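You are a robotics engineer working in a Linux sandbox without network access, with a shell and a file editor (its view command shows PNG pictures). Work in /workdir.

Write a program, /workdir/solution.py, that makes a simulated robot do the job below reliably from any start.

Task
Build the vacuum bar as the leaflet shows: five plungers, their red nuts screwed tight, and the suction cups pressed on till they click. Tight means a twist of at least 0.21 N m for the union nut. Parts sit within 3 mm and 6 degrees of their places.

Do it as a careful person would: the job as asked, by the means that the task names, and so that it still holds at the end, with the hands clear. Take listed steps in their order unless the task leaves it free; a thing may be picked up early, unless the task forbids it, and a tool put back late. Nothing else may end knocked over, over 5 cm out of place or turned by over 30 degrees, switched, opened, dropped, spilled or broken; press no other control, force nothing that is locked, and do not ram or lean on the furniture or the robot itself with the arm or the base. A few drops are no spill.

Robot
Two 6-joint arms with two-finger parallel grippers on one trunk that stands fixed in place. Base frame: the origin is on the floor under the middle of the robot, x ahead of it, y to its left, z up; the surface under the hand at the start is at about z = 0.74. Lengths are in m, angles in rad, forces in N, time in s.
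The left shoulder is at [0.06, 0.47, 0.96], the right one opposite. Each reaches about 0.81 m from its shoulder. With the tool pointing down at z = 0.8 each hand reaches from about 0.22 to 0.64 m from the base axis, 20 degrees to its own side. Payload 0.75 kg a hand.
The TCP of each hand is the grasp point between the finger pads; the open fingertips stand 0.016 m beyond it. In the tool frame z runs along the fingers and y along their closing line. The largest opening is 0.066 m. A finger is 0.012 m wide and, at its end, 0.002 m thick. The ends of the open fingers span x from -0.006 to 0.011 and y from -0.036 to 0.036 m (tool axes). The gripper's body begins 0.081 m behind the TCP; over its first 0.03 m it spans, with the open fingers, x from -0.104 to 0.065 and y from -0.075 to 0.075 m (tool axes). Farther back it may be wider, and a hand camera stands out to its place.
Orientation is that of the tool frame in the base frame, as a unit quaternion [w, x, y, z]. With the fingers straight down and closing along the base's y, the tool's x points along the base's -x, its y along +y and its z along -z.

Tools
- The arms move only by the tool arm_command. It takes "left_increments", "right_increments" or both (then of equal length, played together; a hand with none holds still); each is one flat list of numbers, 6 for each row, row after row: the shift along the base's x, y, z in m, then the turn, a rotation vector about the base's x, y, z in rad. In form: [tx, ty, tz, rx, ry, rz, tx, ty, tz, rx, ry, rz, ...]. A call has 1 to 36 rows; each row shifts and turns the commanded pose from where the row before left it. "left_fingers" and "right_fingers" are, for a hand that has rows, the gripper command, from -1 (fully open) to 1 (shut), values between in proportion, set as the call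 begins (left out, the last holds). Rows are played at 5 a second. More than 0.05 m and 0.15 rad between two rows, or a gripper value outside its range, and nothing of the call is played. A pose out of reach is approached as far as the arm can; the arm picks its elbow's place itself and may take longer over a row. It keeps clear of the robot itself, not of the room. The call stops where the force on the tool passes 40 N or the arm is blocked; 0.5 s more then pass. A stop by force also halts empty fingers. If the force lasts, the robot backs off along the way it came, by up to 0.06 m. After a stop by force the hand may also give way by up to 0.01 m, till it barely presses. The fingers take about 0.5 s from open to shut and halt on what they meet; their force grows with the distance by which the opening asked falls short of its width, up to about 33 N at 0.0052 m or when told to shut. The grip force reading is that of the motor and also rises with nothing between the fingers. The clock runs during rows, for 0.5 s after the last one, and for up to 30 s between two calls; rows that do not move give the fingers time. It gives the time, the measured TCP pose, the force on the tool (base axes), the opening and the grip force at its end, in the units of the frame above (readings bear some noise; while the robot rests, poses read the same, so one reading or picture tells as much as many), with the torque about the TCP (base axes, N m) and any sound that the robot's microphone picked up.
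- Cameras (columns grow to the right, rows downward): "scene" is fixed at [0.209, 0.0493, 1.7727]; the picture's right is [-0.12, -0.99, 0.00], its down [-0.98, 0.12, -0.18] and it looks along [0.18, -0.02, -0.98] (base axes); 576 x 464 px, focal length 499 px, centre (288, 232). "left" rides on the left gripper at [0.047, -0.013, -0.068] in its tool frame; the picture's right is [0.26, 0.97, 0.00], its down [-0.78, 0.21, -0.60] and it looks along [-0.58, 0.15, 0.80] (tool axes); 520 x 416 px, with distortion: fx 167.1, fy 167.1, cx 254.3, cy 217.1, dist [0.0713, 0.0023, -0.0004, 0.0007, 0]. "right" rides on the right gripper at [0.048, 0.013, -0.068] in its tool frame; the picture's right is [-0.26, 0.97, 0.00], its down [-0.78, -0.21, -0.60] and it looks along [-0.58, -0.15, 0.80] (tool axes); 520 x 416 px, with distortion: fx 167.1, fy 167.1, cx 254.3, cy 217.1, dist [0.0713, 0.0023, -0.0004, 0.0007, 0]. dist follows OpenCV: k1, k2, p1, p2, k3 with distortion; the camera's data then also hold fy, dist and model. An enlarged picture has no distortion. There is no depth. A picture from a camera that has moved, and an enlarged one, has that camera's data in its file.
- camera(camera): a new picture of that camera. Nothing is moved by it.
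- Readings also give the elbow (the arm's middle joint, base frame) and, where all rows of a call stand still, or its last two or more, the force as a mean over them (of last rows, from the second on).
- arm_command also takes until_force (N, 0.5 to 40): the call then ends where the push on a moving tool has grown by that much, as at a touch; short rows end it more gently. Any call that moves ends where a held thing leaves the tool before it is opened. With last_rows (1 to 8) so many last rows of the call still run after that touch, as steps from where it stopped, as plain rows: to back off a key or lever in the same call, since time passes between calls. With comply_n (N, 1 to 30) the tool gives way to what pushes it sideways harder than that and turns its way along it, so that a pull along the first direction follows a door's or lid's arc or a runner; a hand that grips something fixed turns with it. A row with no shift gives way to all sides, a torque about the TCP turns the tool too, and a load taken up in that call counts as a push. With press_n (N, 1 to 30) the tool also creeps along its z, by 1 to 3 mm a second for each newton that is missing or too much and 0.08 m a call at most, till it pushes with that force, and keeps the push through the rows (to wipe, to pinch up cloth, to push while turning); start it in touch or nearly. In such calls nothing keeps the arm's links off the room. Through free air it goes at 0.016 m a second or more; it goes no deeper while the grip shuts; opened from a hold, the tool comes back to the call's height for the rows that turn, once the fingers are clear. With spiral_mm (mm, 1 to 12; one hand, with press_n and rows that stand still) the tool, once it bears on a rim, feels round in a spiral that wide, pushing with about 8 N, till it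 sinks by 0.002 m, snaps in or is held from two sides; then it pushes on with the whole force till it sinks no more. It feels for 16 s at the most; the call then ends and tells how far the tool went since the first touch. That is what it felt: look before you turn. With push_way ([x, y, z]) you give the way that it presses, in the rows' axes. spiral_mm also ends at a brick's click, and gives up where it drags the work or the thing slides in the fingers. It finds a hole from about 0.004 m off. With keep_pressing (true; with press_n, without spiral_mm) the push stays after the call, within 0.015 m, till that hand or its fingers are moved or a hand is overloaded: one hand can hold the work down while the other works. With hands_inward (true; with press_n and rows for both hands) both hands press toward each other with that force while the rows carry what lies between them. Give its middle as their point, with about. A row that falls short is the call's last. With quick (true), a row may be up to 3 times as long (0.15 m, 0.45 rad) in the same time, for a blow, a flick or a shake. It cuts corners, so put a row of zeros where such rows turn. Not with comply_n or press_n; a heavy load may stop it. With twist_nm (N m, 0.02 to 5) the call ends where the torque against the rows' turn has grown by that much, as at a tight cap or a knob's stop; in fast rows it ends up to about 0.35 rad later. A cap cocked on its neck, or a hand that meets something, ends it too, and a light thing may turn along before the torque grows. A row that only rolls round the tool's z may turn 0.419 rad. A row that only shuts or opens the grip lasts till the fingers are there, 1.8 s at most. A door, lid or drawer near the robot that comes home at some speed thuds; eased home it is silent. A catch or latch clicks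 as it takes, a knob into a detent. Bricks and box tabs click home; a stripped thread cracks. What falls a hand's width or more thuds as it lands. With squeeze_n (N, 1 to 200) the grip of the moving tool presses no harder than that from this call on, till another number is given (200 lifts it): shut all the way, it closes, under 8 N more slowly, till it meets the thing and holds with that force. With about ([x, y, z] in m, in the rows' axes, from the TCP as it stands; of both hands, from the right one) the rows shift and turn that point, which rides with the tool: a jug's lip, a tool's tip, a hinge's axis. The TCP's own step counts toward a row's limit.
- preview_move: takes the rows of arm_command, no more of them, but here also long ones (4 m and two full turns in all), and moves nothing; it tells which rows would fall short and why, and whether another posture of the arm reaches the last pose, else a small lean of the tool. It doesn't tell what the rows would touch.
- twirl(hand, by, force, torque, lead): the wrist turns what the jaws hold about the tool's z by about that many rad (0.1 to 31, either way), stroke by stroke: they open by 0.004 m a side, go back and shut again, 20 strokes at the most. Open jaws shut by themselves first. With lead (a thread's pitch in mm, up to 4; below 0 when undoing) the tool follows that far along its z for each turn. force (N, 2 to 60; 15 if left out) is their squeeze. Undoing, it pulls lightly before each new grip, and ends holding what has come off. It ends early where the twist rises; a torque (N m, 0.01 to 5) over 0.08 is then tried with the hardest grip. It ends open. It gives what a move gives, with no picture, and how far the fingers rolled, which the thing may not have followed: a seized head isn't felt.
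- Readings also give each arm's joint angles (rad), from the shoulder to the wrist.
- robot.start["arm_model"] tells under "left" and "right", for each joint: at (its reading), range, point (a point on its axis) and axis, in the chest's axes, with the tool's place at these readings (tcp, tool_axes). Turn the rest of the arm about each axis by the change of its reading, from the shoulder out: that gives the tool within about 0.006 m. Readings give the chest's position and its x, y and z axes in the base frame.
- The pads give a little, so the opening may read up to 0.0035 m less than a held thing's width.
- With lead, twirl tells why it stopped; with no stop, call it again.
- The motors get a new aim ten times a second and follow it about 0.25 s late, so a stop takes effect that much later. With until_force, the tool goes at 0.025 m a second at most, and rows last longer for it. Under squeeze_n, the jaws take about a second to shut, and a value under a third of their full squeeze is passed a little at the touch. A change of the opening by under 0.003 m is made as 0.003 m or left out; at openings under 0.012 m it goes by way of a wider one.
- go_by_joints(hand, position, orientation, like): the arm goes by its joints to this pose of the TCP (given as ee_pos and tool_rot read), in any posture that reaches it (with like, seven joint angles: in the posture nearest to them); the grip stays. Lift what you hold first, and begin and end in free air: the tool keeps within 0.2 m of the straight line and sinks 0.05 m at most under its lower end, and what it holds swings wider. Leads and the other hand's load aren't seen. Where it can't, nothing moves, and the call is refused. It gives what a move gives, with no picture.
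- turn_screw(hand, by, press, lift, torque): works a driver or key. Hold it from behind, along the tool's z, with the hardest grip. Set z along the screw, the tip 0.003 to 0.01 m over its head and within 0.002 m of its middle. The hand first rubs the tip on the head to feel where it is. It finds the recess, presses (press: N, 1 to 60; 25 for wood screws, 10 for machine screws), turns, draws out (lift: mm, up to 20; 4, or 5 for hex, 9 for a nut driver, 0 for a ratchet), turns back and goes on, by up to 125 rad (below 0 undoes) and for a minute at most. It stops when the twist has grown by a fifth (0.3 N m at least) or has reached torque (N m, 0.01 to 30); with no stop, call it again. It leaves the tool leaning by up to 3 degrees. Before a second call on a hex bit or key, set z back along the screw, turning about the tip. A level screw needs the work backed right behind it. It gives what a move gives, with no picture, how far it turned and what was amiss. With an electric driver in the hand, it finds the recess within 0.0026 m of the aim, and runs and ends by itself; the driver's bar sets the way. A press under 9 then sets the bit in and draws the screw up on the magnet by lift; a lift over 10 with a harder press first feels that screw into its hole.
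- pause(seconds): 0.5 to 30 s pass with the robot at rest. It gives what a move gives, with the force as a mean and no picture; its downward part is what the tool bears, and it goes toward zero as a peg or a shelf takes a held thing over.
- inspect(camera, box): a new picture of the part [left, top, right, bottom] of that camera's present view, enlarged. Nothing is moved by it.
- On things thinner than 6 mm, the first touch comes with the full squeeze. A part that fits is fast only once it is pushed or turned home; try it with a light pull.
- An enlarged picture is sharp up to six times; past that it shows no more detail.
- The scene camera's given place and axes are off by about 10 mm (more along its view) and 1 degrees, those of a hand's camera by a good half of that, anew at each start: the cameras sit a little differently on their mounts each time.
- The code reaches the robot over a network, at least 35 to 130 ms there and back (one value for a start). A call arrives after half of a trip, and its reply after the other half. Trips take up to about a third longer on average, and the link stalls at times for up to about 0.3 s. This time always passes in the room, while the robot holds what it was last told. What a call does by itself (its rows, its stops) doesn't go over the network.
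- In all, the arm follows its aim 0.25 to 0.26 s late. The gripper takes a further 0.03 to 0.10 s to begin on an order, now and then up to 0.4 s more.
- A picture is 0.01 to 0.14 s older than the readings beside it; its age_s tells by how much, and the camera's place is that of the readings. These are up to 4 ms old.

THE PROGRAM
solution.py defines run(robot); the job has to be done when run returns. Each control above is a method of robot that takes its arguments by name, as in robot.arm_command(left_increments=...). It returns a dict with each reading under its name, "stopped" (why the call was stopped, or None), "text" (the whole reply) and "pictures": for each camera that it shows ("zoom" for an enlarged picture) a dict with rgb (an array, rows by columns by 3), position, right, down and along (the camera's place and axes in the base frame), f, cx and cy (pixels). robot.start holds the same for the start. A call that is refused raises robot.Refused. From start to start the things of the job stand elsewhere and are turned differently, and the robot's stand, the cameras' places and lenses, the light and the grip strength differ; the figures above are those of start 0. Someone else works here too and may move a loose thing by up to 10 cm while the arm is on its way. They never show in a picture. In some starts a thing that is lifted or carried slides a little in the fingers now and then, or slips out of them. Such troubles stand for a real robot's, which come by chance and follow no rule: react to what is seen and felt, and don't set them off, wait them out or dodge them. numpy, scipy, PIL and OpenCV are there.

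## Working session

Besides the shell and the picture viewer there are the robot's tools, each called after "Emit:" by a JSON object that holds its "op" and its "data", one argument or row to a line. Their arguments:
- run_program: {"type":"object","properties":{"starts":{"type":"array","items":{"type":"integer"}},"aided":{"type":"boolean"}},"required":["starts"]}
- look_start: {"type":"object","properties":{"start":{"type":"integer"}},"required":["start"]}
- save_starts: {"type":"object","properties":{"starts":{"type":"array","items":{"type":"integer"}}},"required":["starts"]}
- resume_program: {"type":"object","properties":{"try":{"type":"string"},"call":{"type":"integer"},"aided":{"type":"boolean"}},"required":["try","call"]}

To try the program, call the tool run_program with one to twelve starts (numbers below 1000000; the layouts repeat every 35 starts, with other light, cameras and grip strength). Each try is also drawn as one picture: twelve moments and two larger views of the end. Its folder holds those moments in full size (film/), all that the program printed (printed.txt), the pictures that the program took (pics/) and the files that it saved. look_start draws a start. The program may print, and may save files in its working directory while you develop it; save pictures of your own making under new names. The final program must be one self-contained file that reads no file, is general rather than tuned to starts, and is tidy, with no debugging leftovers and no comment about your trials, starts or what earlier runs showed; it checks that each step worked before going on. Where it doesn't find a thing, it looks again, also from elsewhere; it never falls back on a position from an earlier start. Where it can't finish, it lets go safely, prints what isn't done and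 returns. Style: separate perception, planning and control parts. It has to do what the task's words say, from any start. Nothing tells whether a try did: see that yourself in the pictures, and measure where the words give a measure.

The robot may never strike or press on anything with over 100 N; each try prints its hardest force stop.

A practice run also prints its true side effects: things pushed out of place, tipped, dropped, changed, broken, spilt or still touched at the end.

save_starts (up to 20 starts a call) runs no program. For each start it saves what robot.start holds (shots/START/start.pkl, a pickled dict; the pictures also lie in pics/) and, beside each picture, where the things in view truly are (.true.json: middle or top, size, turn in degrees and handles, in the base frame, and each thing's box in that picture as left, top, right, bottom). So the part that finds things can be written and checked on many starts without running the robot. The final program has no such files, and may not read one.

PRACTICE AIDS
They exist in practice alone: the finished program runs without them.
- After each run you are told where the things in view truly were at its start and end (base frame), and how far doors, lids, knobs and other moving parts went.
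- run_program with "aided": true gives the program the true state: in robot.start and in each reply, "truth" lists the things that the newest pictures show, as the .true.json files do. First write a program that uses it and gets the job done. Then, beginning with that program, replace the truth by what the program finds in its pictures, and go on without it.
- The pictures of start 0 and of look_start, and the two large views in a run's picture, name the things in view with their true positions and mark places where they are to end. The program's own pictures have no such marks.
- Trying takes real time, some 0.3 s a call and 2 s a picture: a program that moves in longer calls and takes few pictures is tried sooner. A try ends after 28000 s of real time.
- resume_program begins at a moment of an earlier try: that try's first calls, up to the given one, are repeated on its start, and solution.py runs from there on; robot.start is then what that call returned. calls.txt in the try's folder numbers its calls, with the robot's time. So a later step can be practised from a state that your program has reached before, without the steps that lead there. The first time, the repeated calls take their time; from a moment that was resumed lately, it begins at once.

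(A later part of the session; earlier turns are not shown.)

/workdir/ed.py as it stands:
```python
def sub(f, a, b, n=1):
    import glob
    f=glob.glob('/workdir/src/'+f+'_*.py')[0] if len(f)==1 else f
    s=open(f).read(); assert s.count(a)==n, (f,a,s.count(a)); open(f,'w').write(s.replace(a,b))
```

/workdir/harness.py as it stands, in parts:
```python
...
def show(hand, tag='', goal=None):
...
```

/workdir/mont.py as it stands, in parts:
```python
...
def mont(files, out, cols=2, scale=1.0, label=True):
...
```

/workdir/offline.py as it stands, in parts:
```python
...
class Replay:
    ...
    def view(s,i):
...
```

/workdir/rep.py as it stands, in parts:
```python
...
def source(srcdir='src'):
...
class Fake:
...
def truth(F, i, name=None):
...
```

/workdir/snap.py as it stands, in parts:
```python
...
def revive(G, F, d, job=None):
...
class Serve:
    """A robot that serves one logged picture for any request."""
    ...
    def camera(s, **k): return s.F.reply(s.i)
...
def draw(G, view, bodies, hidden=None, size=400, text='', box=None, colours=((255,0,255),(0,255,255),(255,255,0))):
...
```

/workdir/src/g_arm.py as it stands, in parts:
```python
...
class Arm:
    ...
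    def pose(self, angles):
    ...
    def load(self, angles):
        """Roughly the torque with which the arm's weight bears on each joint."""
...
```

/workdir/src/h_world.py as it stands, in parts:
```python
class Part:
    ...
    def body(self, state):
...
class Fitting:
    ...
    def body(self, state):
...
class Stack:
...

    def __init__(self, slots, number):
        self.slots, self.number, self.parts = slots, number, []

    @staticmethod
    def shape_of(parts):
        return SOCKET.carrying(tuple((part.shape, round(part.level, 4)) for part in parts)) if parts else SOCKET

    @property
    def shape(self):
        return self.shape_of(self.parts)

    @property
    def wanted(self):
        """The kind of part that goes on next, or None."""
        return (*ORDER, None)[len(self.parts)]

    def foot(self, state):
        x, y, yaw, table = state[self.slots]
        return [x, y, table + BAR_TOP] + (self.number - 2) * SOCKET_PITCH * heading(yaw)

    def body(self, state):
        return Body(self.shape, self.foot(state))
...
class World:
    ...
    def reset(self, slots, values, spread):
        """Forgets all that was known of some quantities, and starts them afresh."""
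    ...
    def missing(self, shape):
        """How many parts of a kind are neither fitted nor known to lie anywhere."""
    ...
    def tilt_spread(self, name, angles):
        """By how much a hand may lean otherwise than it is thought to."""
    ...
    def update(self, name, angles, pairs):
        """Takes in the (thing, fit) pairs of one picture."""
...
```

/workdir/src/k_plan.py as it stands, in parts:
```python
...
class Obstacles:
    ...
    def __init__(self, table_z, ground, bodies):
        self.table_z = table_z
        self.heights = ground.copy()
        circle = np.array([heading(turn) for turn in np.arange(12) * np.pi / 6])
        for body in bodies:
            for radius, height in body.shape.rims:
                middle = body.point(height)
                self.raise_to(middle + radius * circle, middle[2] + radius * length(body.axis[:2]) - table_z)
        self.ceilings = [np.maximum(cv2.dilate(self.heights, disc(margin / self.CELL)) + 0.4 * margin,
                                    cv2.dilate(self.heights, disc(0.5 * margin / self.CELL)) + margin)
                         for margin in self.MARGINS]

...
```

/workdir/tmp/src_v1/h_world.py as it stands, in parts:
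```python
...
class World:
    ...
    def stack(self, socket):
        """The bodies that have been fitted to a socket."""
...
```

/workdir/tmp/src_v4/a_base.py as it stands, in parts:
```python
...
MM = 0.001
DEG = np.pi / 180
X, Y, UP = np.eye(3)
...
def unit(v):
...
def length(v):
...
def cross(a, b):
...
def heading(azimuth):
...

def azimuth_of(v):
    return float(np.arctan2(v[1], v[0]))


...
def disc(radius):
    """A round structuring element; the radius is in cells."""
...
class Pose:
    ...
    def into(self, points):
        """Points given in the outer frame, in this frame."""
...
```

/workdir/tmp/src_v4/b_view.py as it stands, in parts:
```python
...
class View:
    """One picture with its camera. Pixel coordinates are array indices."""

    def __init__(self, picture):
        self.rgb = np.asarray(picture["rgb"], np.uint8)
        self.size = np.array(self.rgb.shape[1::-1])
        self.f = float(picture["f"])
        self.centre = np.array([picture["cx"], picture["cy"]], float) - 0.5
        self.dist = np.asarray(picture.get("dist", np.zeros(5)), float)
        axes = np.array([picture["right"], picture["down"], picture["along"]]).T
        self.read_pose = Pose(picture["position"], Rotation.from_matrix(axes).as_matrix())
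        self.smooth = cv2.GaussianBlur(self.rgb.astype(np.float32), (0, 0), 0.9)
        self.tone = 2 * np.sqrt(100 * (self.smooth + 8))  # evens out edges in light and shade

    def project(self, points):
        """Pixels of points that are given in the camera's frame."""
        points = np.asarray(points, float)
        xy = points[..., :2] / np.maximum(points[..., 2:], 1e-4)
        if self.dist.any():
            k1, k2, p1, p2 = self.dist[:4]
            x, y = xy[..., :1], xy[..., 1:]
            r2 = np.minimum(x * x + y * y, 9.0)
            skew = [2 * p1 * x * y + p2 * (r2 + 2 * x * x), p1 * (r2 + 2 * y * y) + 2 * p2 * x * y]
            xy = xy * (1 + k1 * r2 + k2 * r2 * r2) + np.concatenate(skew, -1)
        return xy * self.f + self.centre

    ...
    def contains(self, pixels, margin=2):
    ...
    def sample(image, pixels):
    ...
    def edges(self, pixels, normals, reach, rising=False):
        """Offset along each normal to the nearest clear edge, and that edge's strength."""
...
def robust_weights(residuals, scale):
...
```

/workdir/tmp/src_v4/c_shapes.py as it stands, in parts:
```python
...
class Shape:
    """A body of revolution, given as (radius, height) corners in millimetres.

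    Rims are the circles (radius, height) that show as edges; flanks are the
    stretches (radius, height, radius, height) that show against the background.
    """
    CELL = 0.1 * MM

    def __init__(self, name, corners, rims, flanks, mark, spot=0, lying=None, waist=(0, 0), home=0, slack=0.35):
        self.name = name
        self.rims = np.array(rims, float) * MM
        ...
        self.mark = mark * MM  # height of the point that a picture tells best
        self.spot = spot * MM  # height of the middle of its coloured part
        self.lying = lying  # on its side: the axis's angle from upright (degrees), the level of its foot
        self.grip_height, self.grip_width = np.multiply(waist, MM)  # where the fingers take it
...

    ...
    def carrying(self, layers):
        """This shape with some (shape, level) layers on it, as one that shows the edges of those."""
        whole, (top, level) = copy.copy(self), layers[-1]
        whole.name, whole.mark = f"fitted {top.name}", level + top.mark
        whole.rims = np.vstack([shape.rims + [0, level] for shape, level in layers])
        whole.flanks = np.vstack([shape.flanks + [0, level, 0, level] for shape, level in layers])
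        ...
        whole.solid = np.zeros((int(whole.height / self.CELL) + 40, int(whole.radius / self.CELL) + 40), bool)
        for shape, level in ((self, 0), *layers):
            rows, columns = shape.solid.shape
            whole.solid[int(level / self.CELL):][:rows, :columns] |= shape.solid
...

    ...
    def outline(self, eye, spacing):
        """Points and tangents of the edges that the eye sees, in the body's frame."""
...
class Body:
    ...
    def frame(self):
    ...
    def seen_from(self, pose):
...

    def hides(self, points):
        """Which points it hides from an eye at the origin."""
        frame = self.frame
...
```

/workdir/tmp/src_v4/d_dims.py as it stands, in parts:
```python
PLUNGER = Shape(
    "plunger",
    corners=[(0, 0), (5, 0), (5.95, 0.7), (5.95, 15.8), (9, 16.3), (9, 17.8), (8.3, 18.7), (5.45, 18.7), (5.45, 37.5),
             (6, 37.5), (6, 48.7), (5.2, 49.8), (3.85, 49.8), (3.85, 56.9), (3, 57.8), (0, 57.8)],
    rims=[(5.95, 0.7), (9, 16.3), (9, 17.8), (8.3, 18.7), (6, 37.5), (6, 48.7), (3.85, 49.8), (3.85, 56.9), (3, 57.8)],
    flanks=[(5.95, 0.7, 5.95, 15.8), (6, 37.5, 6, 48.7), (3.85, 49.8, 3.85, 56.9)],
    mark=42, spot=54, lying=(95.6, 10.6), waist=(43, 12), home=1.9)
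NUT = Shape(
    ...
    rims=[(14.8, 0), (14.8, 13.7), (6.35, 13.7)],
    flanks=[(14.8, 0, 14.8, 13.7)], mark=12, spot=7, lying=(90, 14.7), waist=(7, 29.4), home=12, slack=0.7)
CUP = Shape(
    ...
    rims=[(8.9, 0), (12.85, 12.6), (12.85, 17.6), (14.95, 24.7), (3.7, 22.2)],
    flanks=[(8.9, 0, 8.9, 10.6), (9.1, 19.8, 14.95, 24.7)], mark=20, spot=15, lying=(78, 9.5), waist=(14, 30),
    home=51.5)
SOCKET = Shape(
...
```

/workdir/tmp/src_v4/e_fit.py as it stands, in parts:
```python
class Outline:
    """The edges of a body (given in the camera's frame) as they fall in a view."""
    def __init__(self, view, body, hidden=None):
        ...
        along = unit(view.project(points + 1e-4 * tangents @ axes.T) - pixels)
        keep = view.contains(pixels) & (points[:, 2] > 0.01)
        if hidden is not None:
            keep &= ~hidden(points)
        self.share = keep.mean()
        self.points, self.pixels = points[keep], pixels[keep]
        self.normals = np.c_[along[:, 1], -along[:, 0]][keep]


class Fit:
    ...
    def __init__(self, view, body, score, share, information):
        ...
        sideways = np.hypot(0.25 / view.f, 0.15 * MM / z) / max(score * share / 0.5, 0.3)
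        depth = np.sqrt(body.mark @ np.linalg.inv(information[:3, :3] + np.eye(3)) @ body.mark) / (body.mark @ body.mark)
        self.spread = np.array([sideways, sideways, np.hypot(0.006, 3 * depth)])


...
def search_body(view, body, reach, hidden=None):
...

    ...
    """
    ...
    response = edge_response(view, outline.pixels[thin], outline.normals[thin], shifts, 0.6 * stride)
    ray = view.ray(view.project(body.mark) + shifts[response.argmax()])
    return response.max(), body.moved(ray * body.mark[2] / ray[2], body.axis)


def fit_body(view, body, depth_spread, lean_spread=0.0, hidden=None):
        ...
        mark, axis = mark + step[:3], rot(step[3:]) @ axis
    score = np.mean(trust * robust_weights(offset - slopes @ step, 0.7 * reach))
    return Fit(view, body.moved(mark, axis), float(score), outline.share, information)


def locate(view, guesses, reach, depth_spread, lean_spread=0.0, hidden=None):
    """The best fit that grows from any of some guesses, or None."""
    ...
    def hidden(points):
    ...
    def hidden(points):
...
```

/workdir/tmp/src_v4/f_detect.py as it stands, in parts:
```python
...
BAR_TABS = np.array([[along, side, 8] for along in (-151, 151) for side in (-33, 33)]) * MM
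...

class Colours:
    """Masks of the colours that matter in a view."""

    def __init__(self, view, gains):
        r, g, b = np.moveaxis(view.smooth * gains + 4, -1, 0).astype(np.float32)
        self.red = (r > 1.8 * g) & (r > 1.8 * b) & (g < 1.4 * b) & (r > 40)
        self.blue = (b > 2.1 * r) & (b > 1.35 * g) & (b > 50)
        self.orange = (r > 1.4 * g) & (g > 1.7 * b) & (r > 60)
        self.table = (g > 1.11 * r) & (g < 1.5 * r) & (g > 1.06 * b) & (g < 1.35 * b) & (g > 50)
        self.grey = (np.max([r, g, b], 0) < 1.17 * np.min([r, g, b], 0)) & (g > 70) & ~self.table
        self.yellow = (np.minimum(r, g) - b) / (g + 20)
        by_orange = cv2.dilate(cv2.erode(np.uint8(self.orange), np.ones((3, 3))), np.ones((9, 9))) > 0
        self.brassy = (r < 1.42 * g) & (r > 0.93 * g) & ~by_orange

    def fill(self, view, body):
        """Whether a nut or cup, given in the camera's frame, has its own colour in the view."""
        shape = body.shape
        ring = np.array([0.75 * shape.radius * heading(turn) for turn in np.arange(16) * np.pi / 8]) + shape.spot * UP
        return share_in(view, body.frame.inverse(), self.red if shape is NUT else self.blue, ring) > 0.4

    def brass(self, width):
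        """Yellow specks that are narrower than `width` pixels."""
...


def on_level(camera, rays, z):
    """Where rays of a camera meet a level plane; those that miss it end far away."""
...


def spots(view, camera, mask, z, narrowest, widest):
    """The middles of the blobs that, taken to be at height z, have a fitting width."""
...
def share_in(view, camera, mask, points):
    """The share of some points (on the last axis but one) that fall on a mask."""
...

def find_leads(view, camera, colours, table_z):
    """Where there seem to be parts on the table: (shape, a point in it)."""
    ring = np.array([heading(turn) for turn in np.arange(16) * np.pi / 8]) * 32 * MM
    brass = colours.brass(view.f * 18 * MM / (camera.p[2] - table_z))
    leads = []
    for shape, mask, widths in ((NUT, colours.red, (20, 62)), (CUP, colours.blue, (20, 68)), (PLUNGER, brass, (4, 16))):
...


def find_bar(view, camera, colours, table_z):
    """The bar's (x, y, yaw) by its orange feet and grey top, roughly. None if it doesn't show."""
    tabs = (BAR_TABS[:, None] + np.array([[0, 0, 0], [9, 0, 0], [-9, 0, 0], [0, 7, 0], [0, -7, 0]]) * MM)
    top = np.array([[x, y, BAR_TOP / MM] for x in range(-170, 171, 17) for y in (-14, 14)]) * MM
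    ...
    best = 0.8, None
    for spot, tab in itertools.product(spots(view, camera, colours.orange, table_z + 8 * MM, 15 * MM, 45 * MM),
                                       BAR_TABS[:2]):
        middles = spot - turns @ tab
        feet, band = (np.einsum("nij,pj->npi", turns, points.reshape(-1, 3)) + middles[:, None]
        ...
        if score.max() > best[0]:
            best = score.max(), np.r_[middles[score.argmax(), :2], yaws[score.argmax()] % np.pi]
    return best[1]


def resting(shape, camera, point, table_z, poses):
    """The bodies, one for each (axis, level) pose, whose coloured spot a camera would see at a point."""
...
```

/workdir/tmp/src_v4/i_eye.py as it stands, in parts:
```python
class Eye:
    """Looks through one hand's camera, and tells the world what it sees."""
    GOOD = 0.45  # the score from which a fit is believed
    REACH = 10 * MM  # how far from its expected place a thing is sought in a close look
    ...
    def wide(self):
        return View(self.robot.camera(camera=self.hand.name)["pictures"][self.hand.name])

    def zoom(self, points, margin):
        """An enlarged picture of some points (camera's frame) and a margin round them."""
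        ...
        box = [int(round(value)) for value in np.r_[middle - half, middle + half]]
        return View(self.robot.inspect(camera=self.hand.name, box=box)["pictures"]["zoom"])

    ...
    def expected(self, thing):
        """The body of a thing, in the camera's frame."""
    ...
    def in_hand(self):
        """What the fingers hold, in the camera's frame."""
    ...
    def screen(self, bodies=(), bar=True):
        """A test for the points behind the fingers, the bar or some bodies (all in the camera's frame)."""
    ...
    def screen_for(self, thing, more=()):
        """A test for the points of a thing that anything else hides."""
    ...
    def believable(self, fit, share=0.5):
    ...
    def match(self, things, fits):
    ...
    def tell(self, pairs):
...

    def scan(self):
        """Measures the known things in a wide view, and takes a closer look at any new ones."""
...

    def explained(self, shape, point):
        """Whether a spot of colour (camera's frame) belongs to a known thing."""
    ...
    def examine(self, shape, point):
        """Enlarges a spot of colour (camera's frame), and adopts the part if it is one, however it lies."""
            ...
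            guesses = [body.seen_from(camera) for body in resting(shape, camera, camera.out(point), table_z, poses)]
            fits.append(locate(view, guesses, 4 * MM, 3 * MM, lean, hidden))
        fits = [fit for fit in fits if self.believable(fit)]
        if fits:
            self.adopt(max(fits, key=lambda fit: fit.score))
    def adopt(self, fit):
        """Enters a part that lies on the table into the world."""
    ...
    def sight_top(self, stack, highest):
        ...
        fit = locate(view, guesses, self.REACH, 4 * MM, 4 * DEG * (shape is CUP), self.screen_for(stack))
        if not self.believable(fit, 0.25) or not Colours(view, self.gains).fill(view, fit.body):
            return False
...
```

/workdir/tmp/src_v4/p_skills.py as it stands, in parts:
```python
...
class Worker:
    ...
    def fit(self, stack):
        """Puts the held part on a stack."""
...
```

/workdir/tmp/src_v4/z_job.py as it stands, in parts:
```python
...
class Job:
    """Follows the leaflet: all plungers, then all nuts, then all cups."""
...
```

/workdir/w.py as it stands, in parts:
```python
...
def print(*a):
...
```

View /workdir/tmp/m.png

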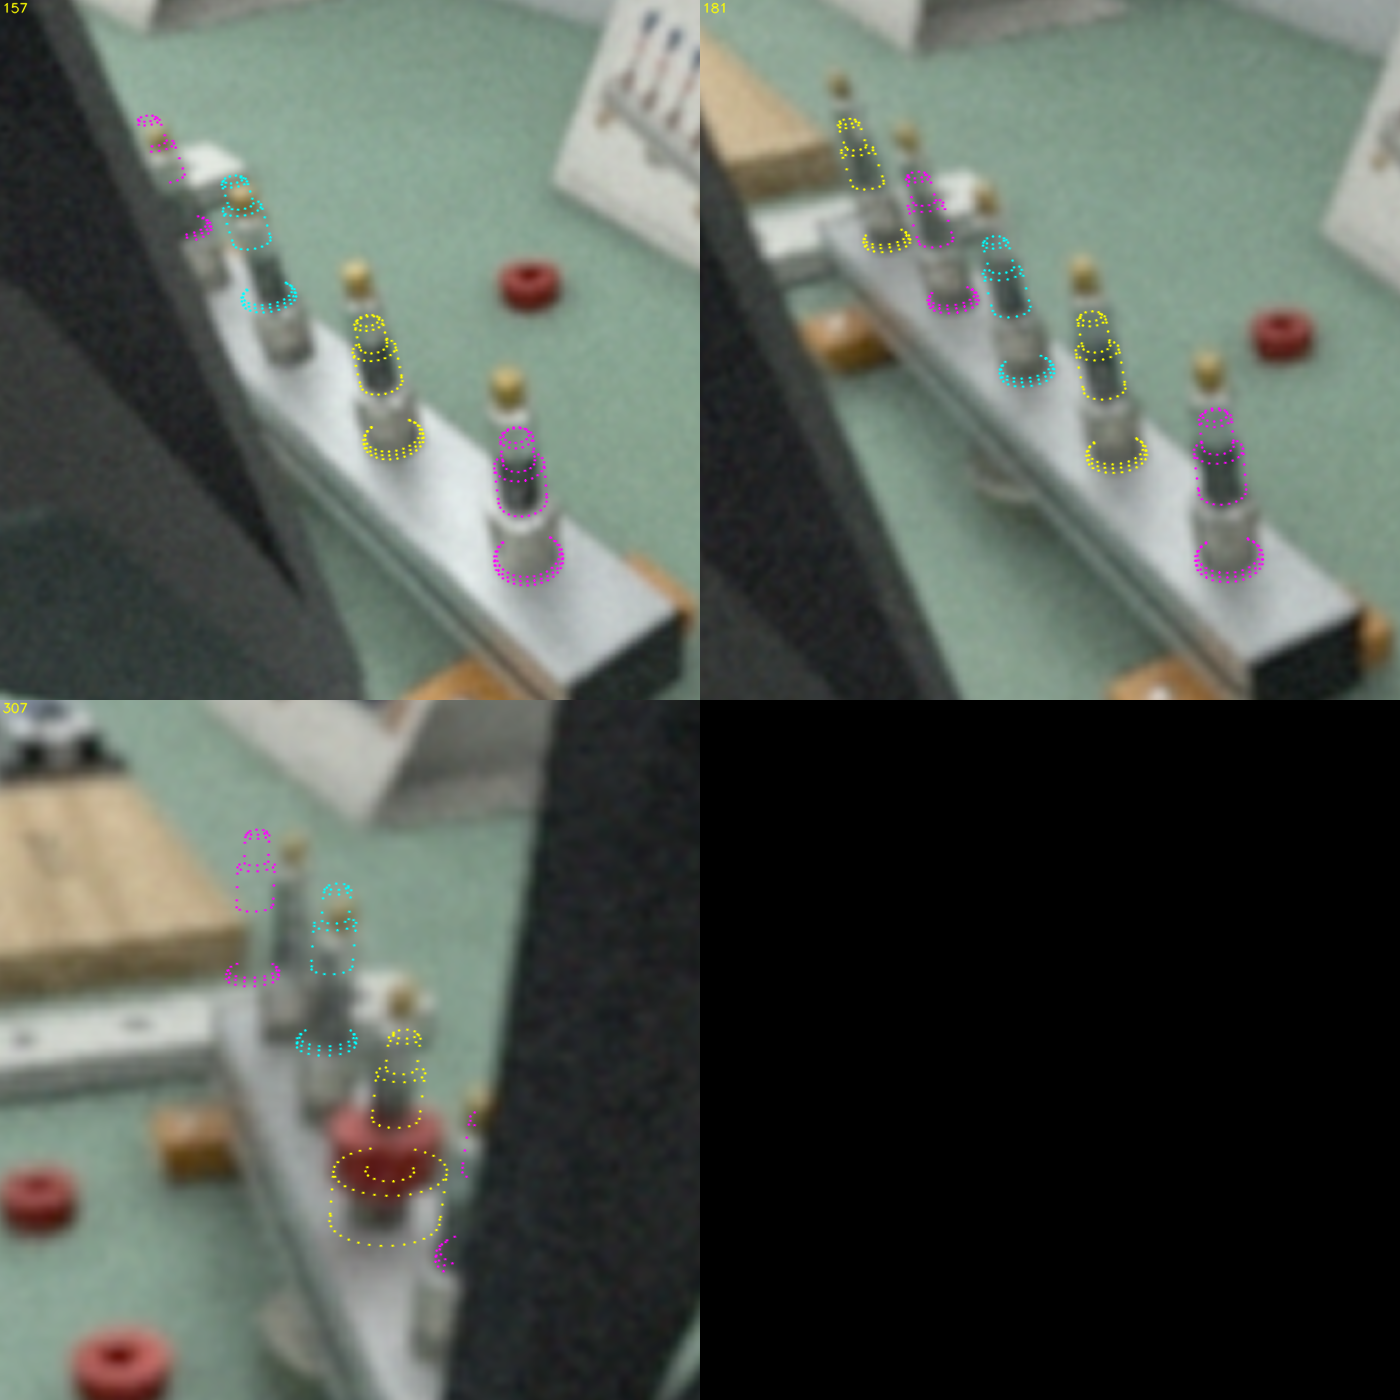

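```bash
cd /workdir && cat > tmp/e2.py <<'EOF'
from ed import sub
# --- view carries colours
sub('b','''    def __init__(self, picture):
        self.rgb = np.asarray(picture["rgb"], np.uint8)
''','''    def __init__(self, picture, gains=1.0):
        self.rgb, self.gains = np.asarray(picture["rgb"], np.uint8), gains
''')
sub('b','''    def project(self, points):
''','''    @functools.cached_property
    def colours(self):
        return Colours(self.smooth * self.gains)

    def project(self, points):
''')
sub('c','''    stretches (radius, height, radius, height) that show against the background.
    """''','''    stretches (radius, height, radius, height) that show against the background;
    its paint is a colour's name with a circle (radius, height) inside the stretch that has it.
    """''')
sub('c','''mark, spot=0, lying=None,''','''mark, paint=(None, 0, 0), lying=None,''')
sub('c','''        self.spot = spot * MM  # height of the middle of its coloured part
''','''        self.colour, self.spot_radius, self.spot = paint[0], paint[1] * MM, paint[2] * MM
''')
sub('c','''        """This shape with some (shape, level) layers on it, as one that shows the edges of those."""
        whole, (top, level) = copy.copy(self), layers[-1]
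        whole.name, whole.mark = f"fitted {top.name}", level + top.mark
''','''        """This shape with some (shape, level) layers on it, as one."""
        top, level = layers[-1]
        whole, layers = copy.copy(top), ((self, 0), *layers)
        whole.name, whole.mark, whole.spot = f"fitted {top.name}", level + top.mark, level + top.spot
''')
sub('c','''        for shape, level in ((self, 0), *layers):
''','''        for shape, level in layers:
''')
sub('c','''    def hides(self, points):
''','''    @property
    def paint(self):
        """Some points that show its colour from all sides."""
        return self.frame.out(self.shape.spot_radius * circle(12) + self.shape.spot * UP)

    def hides(self, points):
''')
sub('a','''def azimuth_of(v):''','''def circle(count):
    return np.array([heading(turn) for turn in np.arange(count) * 2 * np.pi / count])


def azimuth_of(v):''')
sub('d','spot=54,','paint=("brass", 2, 54),')
sub('d','mark=12, spot=7, lying=(90, 14.7), waist=(7, 29.4), home=12, slack=0.7)','\n    mark=12, paint=("red", 11, 7), lying=(90, 14.7), waist=(7, 29.4), home=12, slack=0.7)')
sub('d','''mark=20, spot=15, lying=(78, 9.5), waist=(14, 30),
    home=51.5)''','''
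    mark=20, paint=("blue", 9, 15), lying=(78, 9.5), waist=(14, 30), home=51.5)''')
sub('d',', \n    mark',',\n    mark',2)
# --- outline has paint pixels
sub('e','''        keep = view.contains(pixels) & (points[:, 2] > 0.01)
        if hidden is not None:
            keep &= ~hidden(points)
        self.share = keep.mean()
        self.points, self.pixels = points[keep], pixels[keep]
        self.normals = np.c_[along[:, 1], -along[:, 0]][keep]
''','''        both = np.vstack([points, body.paint])
        shown = view.contains(view.project(both)) & (both[:, 2] > 0.01)
        if hidden is not None:
            shown &= ~hidden(both)
        keep, painted = np.split(shown, [len(points)])
        self.share = keep.mean()
        self.points, self.pixels = points[keep], pixels[keep]
        self.normals = np.c_[along[:, 1], -along[:, 0]][keep]
        self.paint = view.project(body.paint)[painted]
        self.mask = getattr(view.colours, body.shape.colour) if body.shape.colour and painted.mean() > 0.4 else None

    def colour_response(self, shifts):
        """From 0 to 1, how far the body has its own colour at each of some shifts; 1 if that can't show."""
        if self.mask is None:
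            return np.ones(len(shifts))
        return np.minimum(View.sample(np.float32(self.mask), self.paint + shifts[:, None]).mean(1) / 0.5, 1)
''')
sub('e','''    ray = view.ray(view.project(body.mark) + shifts[response.argmax()])
''','''    response += 0.3 * outline.colour_response(shifts)
    ray = view.ray(view.project(body.mark) + shifts[response.argmax()])
''')
sub('e','''    score = np.mean(trust * robust_weights(offset - slopes @ step, 0.7 * reach))
''','''    score = np.mean(trust * robust_weights(offset - slopes @ step, 0.7 * reach))
    score *= (1 + outline.colour_response(np.zeros((1, 2)))[0]) / 2
''')
sub('e','''        depth = np.sqrt(body.mark @ np.linalg.inv(information[:3, :3] + np.eye(3)) @ body.mark) / (body.mark @ body.mark)
''','''        inverse = body.mark / (body.mark @ body.mark)
        depth = np.sqrt(inverse @ np.linalg.inv(information[:3, :3] + np.eye(3)) @ inverse)
''')
s=open('/workdir/src/f_detect.py').read()
a=s.index('class Colours:'); b=s.index('def on_level(')
s=s[:a]+'''class Colours:
    """Masks of the colours that matter in a picture."""

    def __init__(self, rgb):
        r, g, b = np.moveaxis(rgb + 4, -1, 0).astype(np.float32)
        self.red = (r > 1.8 * g) & (r > 1.8 * b) & (g < 1.4 * b) & (r > 40)
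        self.blue = (b > 2.1 * r) & (b > 1.35 * g) & (b > 50)
        self.orange = (r > 1.4 * g) & (g > 1.7 * b) & (r > 60)
        self.table = (g > 1.11 * r) & (g < 1.5 * r) & (g > 1.06 * b) & (g < 1.35 * b) & (g > 50)
        self.grey = (np.max([r, g, b], 0) < 1.17 * np.min([r, g, b], 0)) & (g > 70) & ~self.table
        self.yellow = (np.minimum(r, g) - b) / (g + 20)
        self.brass = (r < 1.42 * g) & (r > 0.93 * g) & (self.yellow > 0.13)

    def brass_specks(self, width):
        """Patches of brass that are narrower than `width` pixels."""
        by_orange = cv2.dilate(cv2.erode(np.uint8(self.orange), np.ones((3, 3))), np.ones((9, 9))) > 0
        speck = cv2.morphologyEx(self.yellow, cv2.MORPH_TOPHAT, disc(int(width) // 2))
        return self.brass & ~by_orange & (speck > 0.13)


'''+s[b:]
open('/workdir/src/f_detect.py','w').write(s)
sub('f','''def find_leads(view, camera, colours, table_z):
    """Where there seem to be parts on the table: (shape, a point in it)."""
    ring = np.array([heading(turn) for turn in np.arange(16) * np.pi / 8]) * 32 * MM
    brass = colours.brass(view.f * 18 * MM / (camera.p[2] - table_z))
''','''def find_leads(view, camera, table_z):
    """Where there seem to be parts on the table: (shape, a point in it)."""
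    colours, ring = view.colours, circle(16) * 32 * MM
    brass = colours.brass_specks(view.f * 18 * MM / (camera.p[2] - table_z))
''')
sub('f','''def find_bar(view, camera, colours, table_z):
    """The bar's (x, y, yaw) by its orange feet and grey top, roughly. None if it doesn't show."""
''','''def find_bar(view, camera, levels):
    """Finds the bar roughly, by its orange feet and grey top, on a table at any of some levels.

    Returns (x, y, yaw, level), or None if it doesn't show.
    """
    colours = view.colours
''')
sub('f','''    for spot, tab in itertools.product(spots(view, camera, colours.orange, table_z + 8 * MM, 15 * MM, 45 * MM),
                                       BAR_TABS[:2]):
''','''    oranges = [spot for level in levels for spot in spots(view, camera, colours.orange, level + 8 * MM, 0.015, 0.045)]
    for spot, tab in itertools.product(oranges, BAR_TABS[:2]):
''')
sub('f','''            best = score.max(), np.r_[middles[score.argmax(), :2], yaws[score.argmax()] % np.pi]
''','''            x, y, level = middles[score.argmax()]
            best = score.max(), np.array([x, y, yaws[score.argmax()] % np.pi, level])
''')
sub('i','''["pictures"][self.hand.name])''','''["pictures"][self.hand.name], self.gains)''')
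sub('i','''["pictures"]["zoom"])''','''["pictures"]["zoom"], self.gains)''')
sub('i',''' or not Colours(view, self.gains).fill(view, fit.body):''',''':''')
sub('k','''        circle = np.array([heading(turn) for turn in np.arange(12) * np.pi / 6])
''','''        ring = circle(12)
''')
sub('k','middle + radius * circle,','middle + radius * ring,')
EOF
./py tmp/e2.py && ./py tmp/t1.py
cat > tmp/t2.py <<'EOF'
# close sightings of stacks and parts: old vs new source
from rep import *
from snap import *
out=[]
for run in sys.argv[2:]:
    G=source(sys.argv[1]); F=Fake(run); S=Serve(F); job=G['Job'](S); MM=.001
    for d in pickle.load(open(f'tmp/snap_{run}.pkl','rb'))[::2]:
        if d['kind']!='sight': continue
        job,k,a=revive(G,S,d,job); S.i=d['pic']; e=k.eye; w=job.world; th=a[0]
        if w.body(th).lying: continue
        v=e.zoom([e.expected(th).mark],.01); g=e.expected(th); hid=e.screen_for(th)
        f=G['locate'](v,[g],.01,.004,0,hid)
        if f is None: continue
        o=G['Outline'](v,f.body,hid); col=o.colour_response(np.zeros((1,2)))[0] if hasattr(o,'mask') and o.mask is not None else -1
        dm=f.body.mark-g.mark; s=G['unit'](g.mark)
        out.append((run,d['pic'],g.shape.name,d['held'][0] if d['held'] else '-',f.score,f.share,col,dm@s*1000,np.linalg.norm(dm-(dm@s)*s)*1000,np.linalg.norm(g.mark)))
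pickle.dump(out,open('tmp/t2_%s.pkl'%sys.argv[1].split('/')[-1],'wb'))
EOF
(./py tmp/t2.py tmp/src_v4 017_start0 017_start1 017_start5 017_start6 017_start9 &  ./py tmp/t2.py src 017_start0 017_start1 017_start5 017_start6 017_start9; wait)
cat > tmp/t2s.py <<'EOF'
import pickle,sys,numpy as np
np.set_printoptions(precision=2,suppress=True,linewidth=200)
for src in sys.argv[1:]:
    o=pickle.load(open(f'tmp/t2_{src}.pkl','rb')); print(src)
    for key in sorted({(r[2],r[3]) for r in o}):
        A=np.array([r[4:] for r in o if (r[2],r[3])==key]); c=A[A[:,2]>=0,2]
        print(' ',key,len(A),'score',np.percentile(A[:,0],[0,10,50]),'share',np.percentile(A[:,1],[0,50]),'col',len(c),np.percentile(c,[0,10]) if len(c) else '','depth',np.percentile(A[:,3],[10,50,90]),'side',np.percentile(A[:,4],[50,90,100]))
EOF
./py tmp/t2s.py src_v4 src
```

```text
157 [('0.44', array([-1.7, -4.2, -2.4])), ('0.36', array([-2.5, -5.2, -0.9])), ('0.48', array([-1. ,  1.5,  1. ])), ('0.46', array([-0.6,  1.3,  0.6]))] [[0.499, 0.082, 0.773]]
181 [('0.42', array([1.5, 7. , 0.7])), ('0.36', array([1. , 4. , 0.7])), ('0.38', array([1.5, 2.6, 0.3])), ('0.36', array([ 5.1,  9.7, -0.1])), ('0.39', array([5.6, 8.8, 0.8]))] [[0.499, 0.082, 0.773]]
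307 [('0.48', array([-0.7,  2.8,  0.1])), ('0.36', array([-4.5,  5.8, -0.3])), ('0.40', array([-11. ,   3.4,   1.1]))] [[0.486, 0.092, 0.773]]
src_v4
  ('cup', '-') 29 score [0.56 0.57 0.63] share [1. 1.] col 0  depth [-1.18 -0.29  0.63] side [0.53 0.99 1.38]
  ('fitted nut', 'cup') 102 score [0.48 0.58 0.63] share [0.53 0.97] col 0  depth [-0.59  0.3   1.66] side [0.66 1.21 2.38]
  ('fitted plunger', '-') 13 score [0.59 0.6  0.64] share [1. 1.] col 0  depth [-0.59 -0.08  0.23] side [0.57 1.49 1.56]
  ('fitted plunger', 'nut') 65 score [0.13 0.45 0.59] share [0.44 0.71] col 0  depth [-0.84  0.25  1.26] side [0.64 2.16 7.8 ]
  ('nut', '-') 33 score [0.59 0.63 0.69] share [0.46 1.  ] col 0  depth [-0.39  0.22  1.62] side [0.31 1.08 1.65]
  ('plunger', '-') 25 score [0.52 0.53 0.58] share [1. 1.] col 0  depth [-0.21  0.3   1.19] side [0.59 1.33 1.92]
  ('socket', 'plunger') 42 score [0.58 0.62 0.67] share [0.74 0.85] col 0  depth [-1.2  -0.19  0.63] side [0.43 0.97 2.59]
src
  ('cup', '-') 29 score [0.56 0.57 0.63] share [1. 1.] col 29 [1. 1.] depth [-1.18 -0.29  0.63] side [0.53 0.99 1.38]
  ('fitted nut', 'cup') 102 score [0.47 0.56 0.62] share [0.53 0.96] col 102 [1. 1.] depth [-0.59  0.27  1.66] side [0.66 1.2  2.38]
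  ('fitted plunger', '-') 13 score [0.49 0.51 0.57] share [1. 1.] col 13 [1. 1.] depth [-0.6  -0.14  0.17] side [0.6  1.45 1.56]
  ('fitted plunger', 'nut') 65 score [0.07 0.43 0.5 ] share [0.57 0.81] col 36 [0.   0.75] depth [-2.66  0.19  1.29] side [0.57 1.69 7.68]
  ('nut', '-') 33 score [0.59 0.63 0.69] share [0.46 1.  ] col 33 [1. 1.] depth [-0.39  0.22  1.62] side [0.31 1.08 1.65]
  ('plunger', '-') 25 score [0.52 0.53 0.58] share [1. 1.] col 25 [1. 1.] depth [-0.21  0.3   1.19] side [0.59 1.33 1.92]
  ('socket', 'plunger') 42 score [0.58 0.62 0.67] share [0.74 0.85] col 0  depth [-1.2  -0.19  0.63] side [0.43 0.97 2.59]
```

```bash
cd /workdir && cat > tmp/t3.py <<'EOF'
from rep import *
from snap import *
import mont, collections
G=source(); globals().update({k:v for k,v in G.items() if k[0]!='_' and k!='run'}); ims=[]; R=collections.defaultdict(list)
for run in ('017_start0','017_start1','017_start5','017_start6','017_start9'):
    F=Fake(run); S=Serve(F); job=Job(S); n=0
    for d in pickle.load(open(f'tmp/snap_{run}.pkl','rb')):
        if d['kind']!='sight' or d['args'][0][0]!='stack' or len(d['stacks'][d['args'][0][1]])!=1: continue
        job,k,a=revive(G,S,d,job); S.i=d['pic']; e=k.eye; w=job.world; th=a[0]
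        v=e.zoom([e.expected(th).mark],.01); g=e.expected(th); hid=e.screen_for(th)
        f=locate(v,[g],.01,.004,0,hid); o=Outline(v,f.body,hid); n+=1
        if f.score<.42 or n==3: ims.append(draw(G,v,[f.body],hid,340,'%s %d %.2f %.2f'%(run[-1],d['pic'],f.score,f.share)))
        if f.score<.42: continue
        reach=max(.35*MM/o.pixel_size,1.5); off,st=v.edges(o.pixels,o.normals,reach); s=st**2/(st**2+25)*robust_weights(off,.7*reach)
        L=f.body.frame.into(o.points)*1000
        for p,x in zip(L,s):
            r=np.hypot(*p[:2]); j=np.hypot(*(f.body.shape.rims*1000-[r,p[2]]).T)
            R[tuple(np.round(f.body.shape.rims[j.argmin()]*1000,1).tolist()) if j.min()<.01 else ('flank',round(r))].append(x)
for k,v in R.items(): print(k,len(v),'%.2f'%np.mean(v))
print(len(ims)); mont.mont(ims[:20],'tmp/m.png',5,1)
EOF
./py tmp/t3.py
```

```text
(9.6, 0.0) 6039 0.40
(9.8, 9.3) 6344 0.58
(9.6, 18.0) 8573 0.46
(9.0, 18.2) 6675 0.53
(9.0, 19.7) 7961 0.55
(8.3, 20.6) 7189 0.58
(6.0, 39.4) 3187 0.72
(6.0, 50.6) 3458 0.64
(3.8, 51.7) 1722 0.47
(3.8, 58.8) 2860 0.36
(3.0, 59.7) 2289 0.68
('flank', 10) 2735 0.53
('flank', 6) 1116 0.56
('flank', 4) 699 0.63
16
```

View /workdir/tmp/m.png

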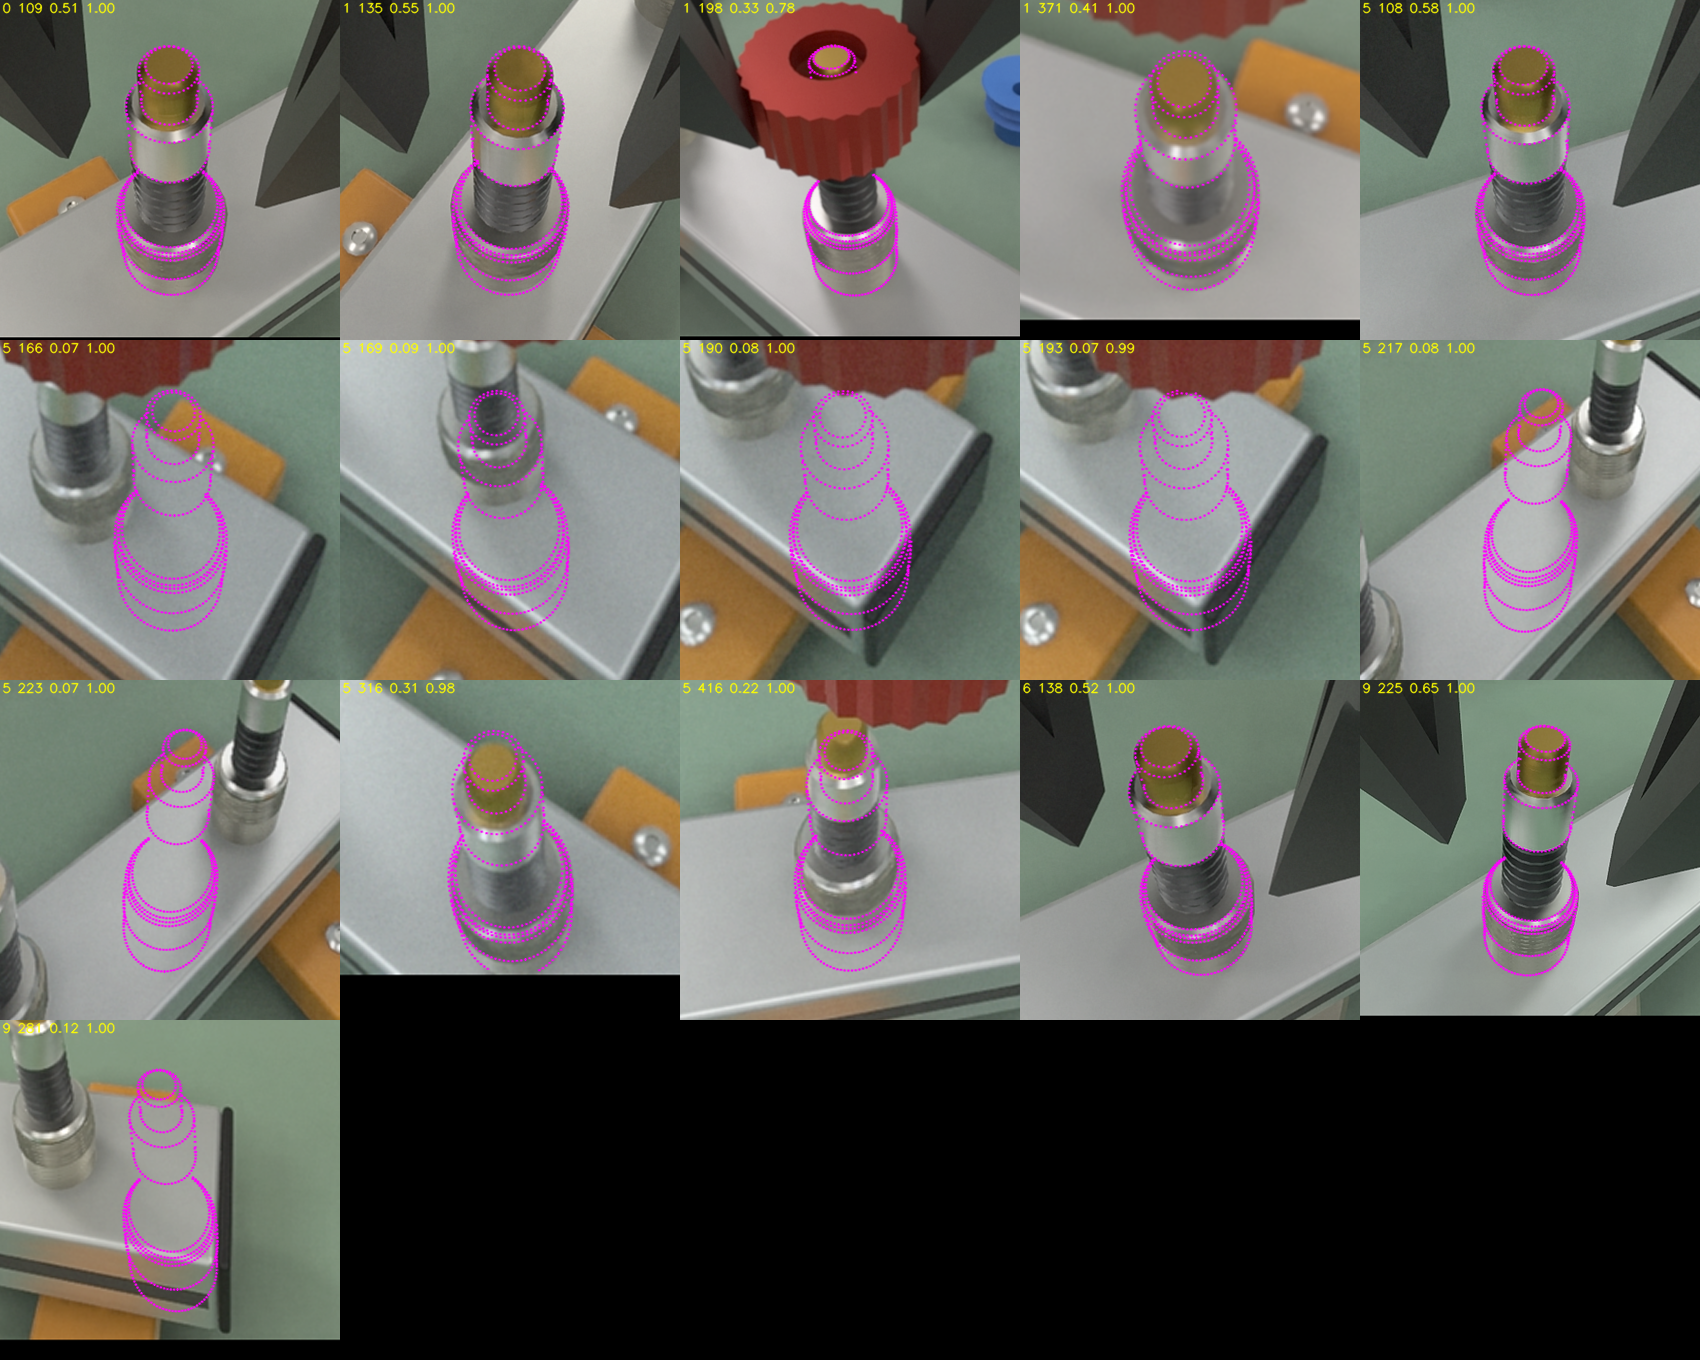

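```bash
cd /workdir && cat > tmp/e3.py <<'EOF'
from ed import sub
sub('c','''        """This shape with some (shape, level) layers on it, as one."""
        top, level = layers[-1]
        whole, layers = copy.copy(top), ((self, 0), *layers)
''','''        """This shape with some (shape, level) layers on it, as one that shows the edges of those."""
        top, level = layers[-1]
        whole = copy.copy(top)
''')
sub('c','''        for shape, level in layers:
''','''        for shape, level in ((self, 0), *layers):
''')
sub('e','''at each of some shifts; 1 if that can't show."""
        if self.mask is None:
            return np.ones(len(shifts))
''','''at each of some shifts."""
        if self.mask is None:
            return np.full(len(shifts), 0.7)
''')
sub('i','GOOD = 0.45','GOOD = 0.38')
s=open('/workdir/src/i_eye.py').read()
a=s.index('    def scan(self):'); b=s.index('    def explained(')
s=s[:a]+'''    @property
    def doubt(self):
        """By how much the camera may lean otherwise than it is thought to."""
        return self.world.tilt_spread(self.hand.name, self.hand.angles)

    def locate_far(self, view, guesses, reach, hidden, lean_spread=0.0):
        """Locates a body whose distance is only as sure as the camera's lean."""
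        doubt = self.doubt
        depth_spread = np.hypot(3 * MM, doubt * length(guesses[0].mark))
        return locate(view, guesses, reach, depth_spread, np.hypot(lean_spread, doubt), hidden)

    def scan(self):
        """Measures the known things in a wide view, and takes a closer look at any new ones."""
        world, view = self.world, self.wide()
        self.sight_bar(view)
        camera, hidden, colours = self.hand.camera, self.screen(self.in_hand()), view.colours
        leads = find_leads(view, camera, world.table_z)
        guesses = [resting(shape, camera, point, world.table_z, [(UP, 0)])[0]
                   for shape, point in leads if shape is not PLUNGER]
        fits = [self.locate_far(view, [guess.seen_from(camera)], 4 * MM, hidden) for guess in guesses]
        fits = [fit for fit in fits if self.believable(fit, 0.8) and fit.score > self.CLEAR]
        self.tell(self.match(world.loose, fits))
        world.floor_views.append((self.hand.name, self.hand.angles, colours.table | colours.red | colours.blue))
        world.loose = [part for part in world.loose if not self.gone(part, view)]
        for fit in fits:
            if not self.explained(fit.body.shape, fit.body.point(fit.body.shape.spot)):
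                self.adopt(fit)
        for shape, point in leads:
            in_the_way = length((point - self.hand.pose.p)[:2]) < 0.13
            if (world.missing(shape) or in_the_way) and not self.explained(shape, camera.into(point)):
                self.examine(shape, camera.into(point))

    def sight_bar(self, view):
        """Measures the bar in a wide view by its stacks: where it should be, or else where its colours show."""
        world, camera, hidden = self.world, self.hand.camera, self.screen(self.in_hand(), bar=False)
        slots = world.stacks[0].slots

        def fits_at(place):
            state = world.state.copy()
            state[slots] = place
            guesses = [stack.body(state).seen_from(camera) for stack in world.stacks]
            fits = [self.locate_far(view, [guess], 14 * MM, hidden) for guess in guesses]
            return [fit for fit in fits if self.believable(fit, 0.7)]

        matches = self.match(world.stacks, fits_at(world.state[slots])) if world.bar_known else []
        steps = min(round(self.doubt / DEG), 4)
        rough = find_bar(view, camera, world.table_z + np.arange(-steps, steps + 1) * 10 * MM)
        if rough is not None and length((rough - world.state[slots])[:3] * [1, 1, 0.14]) > 10 * MM:
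            fits = fits_at(rough)
            if len(fits) > len(matches) + 1:
                if not world.bar_known or len(self.match(world.stacks, fits)) < max(2, len(fits) - 1):
                    world.reset(world.bar, rough[:3], [0.03, 0.03, 0.1])
                matches = self.match(world.stacks, fits)
        if len(matches) > 1:
            world.bar_known = world.bar_sure = True
            self.tell(matches)

    def gone(self, part, view):
        """Whether the bare table shows where a part should be."""
        body = self.world.body(part)
        points = np.vstack([body.point(height) + 5 * MM * circle(6) for height in (5 * MM, body.shape.spot)])
        return share_in(view, self.hand.camera, view.colours.table, points) == 1 and length(self.expected(part).mark) < 0.4

'''+s[b:]
open('/workdir/src/i_eye.py','w').write(s)
sub('i','''    GOOD = 0.38  # the score from which a fit is believed
''','''    GOOD, CLEAR = 0.38, 0.45  # the scores from which a fit is believed: of a known thing, of a new one
''')
sub('i','''            fits.append(locate(view, guesses, 4 * MM, 3 * MM, lean, hidden))
        fits = [fit for fit in fits if self.believable(fit)]
''','''            fits.append(self.locate_far(view, guesses, 4 * MM, hidden, lean))
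        fits = [fit for fit in fits if self.believable(fit) and fit.score > self.CLEAR]
''')
EOF
./py tmp/e3.py && ./py tmp/t1.py
cat > tmp/t4.py <<'EOF'
# wide-view stack fits against the truth
from rep import *
from snap import *
import collections, time
G=source(sys.argv[1]); globals().update({k:v for k,v in G.items() if k[0]!='_' and k!='run'}); R=collections.defaultdict(list)
for run in sys.argv[2:]:
    F=Fake(run); S=Serve(F); job=Job(S)
    for d in pickle.load(open(f'tmp/snap_{run}.pkl','rb')):
        if d['kind']!='scan' or d['call']<60: continue
        job,k,a=revive(G,S,d,job); S.i=d['call']+1; e=k.eye; w=job.world; v=e.wide(); cam=k.hand.camera
        t=[t for t in truth(F,S.i) if t['name'].endswith('bar')]
        if not t: continue
        hid=e.screen(e.in_hand(),bar=False)
        st=w.state.copy(); st[w.bar[:2]]=t[0]['centre'][:2]; st[w.bar[2]]=(t[0]['yaw']*DEG)%np.pi if abs((t[0]['yaw']%180)-90)<45 else (t[0]['yaw']+90)*DEG%np.pi
        for s in w.stacks:
            g=s.body(st).seen_from(cam)
            f=locate(v,[g],14*MM,3*MM,hidden=hid)
            if f and f.share>.7:
                R[g.shape.name].append((f.score,length(cross(unit(g.mark),f.body.mark))*1000,length(g.mark)))
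for k,v in R.items():
    A=np.array(v); bad=A[:,1]>6
    print(k,len(A),'bad',bad.sum(),'good scores',np.percentile(A[~bad,0],[5,25,50,90]).round(2).tolist(),'bad scores',np.sort(A[bad,0])[-8:].round(2).tolist(),'err',np.percentile(A[~bad,1],[50,90]))
EOF
(./py tmp/t4.py tmp/src_v4 017_start0 017_start1 017_start5 017_start6 017_start9 > tmp/p0.txt &  ./py tmp/t4.py src 017_start0 017_start1 017_start5 017_start6 017_start9 > tmp/p1.txt; wait); cat tmp/p0.txt; echo; cat tmp/p1.txt
```

```text
157 [('0.29', array([-3.6,  4.9,  0.7])), ('0.45', array([-1. ,  0.9, -0.5])), ('0.37', array([ 1.2,  4.4, -0.3])), ('0.39', array([ 0.6,  4.5, -0.3]))] [[0.499, 0.082, 0.773]]
181 [('0.43', array([ 1.9, 12.2,  0.7])), ('0.45', array([ 1.9, 10.3,  0.6])), ('0.26', array([ 0.5, 12.9, -0.8])), ('0.20', array([ 6.6, 12.3, -1.4])), ('0.37', array([5.9, 9.1, 0.5]))] [[0.499, 0.082, 0.773]]
307 [('0.42', array([0.6, 5.4, 0.2])), ('0.47', array([-0.9,  2.3,  0.7])), ('0.36', array([-4.3,  6.3, -0.6])), ('0.34', array([-11.4,   8.2,  -0.3]))] [[0.486, 0.092, 0.773]]
fitted plunger 96 bad 43 good scores [0.2, 0.43, 0.49, 0.59] bad scores [0.51, 0.52, 0.53, 0.53, 0.54, 0.54, 0.55, 0.56] err [3.3 4.8]
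socket 71 bad 11 good scores [0.46, 0.53, 0.59, 0.69] bad scores [0.41, 0.43, 0.51, 0.53, 0.53, 0.53, 0.54, 0.54] err [2.9 4.1]
fitted nut 99 bad 9 good scores [0.4, 0.58, 0.63, 0.7] bad scores [0.07, 0.09, 0.17, 0.24, 0.38, 0.38, 0.38, 0.47] err [2.8 4.3]
fitted cup 57 bad 1 good scores [0.4, 0.51, 0.57, 0.68] bad scores [0.45] err [2.6 4.1]

fitted plunger 96 bad 26 good scores [0.2, 0.39, 0.48, 0.59] bad scores [0.32, 0.33, 0.34, 0.36, 0.37, 0.38, 0.41, 0.42] err [3.3 5.3]
socket 71 bad 11 good scores [0.39, 0.45, 0.5, 0.58] bad scores [0.35, 0.37, 0.43, 0.45, 0.45, 0.45, 0.46, 0.46] err [2.9 4.1]
fitted nut 99 bad 6 good scores [0.41, 0.57, 0.62, 0.7] bad scores [0.03, 0.03, 0.05, 0.09, 0.24, 0.37] err [2.8 4.3]
fitted cup 57 bad 2 good scores [0.43, 0.52, 0.58, 0.68] bad scores [0.3, 0.45] err [2.6 4.1]
```

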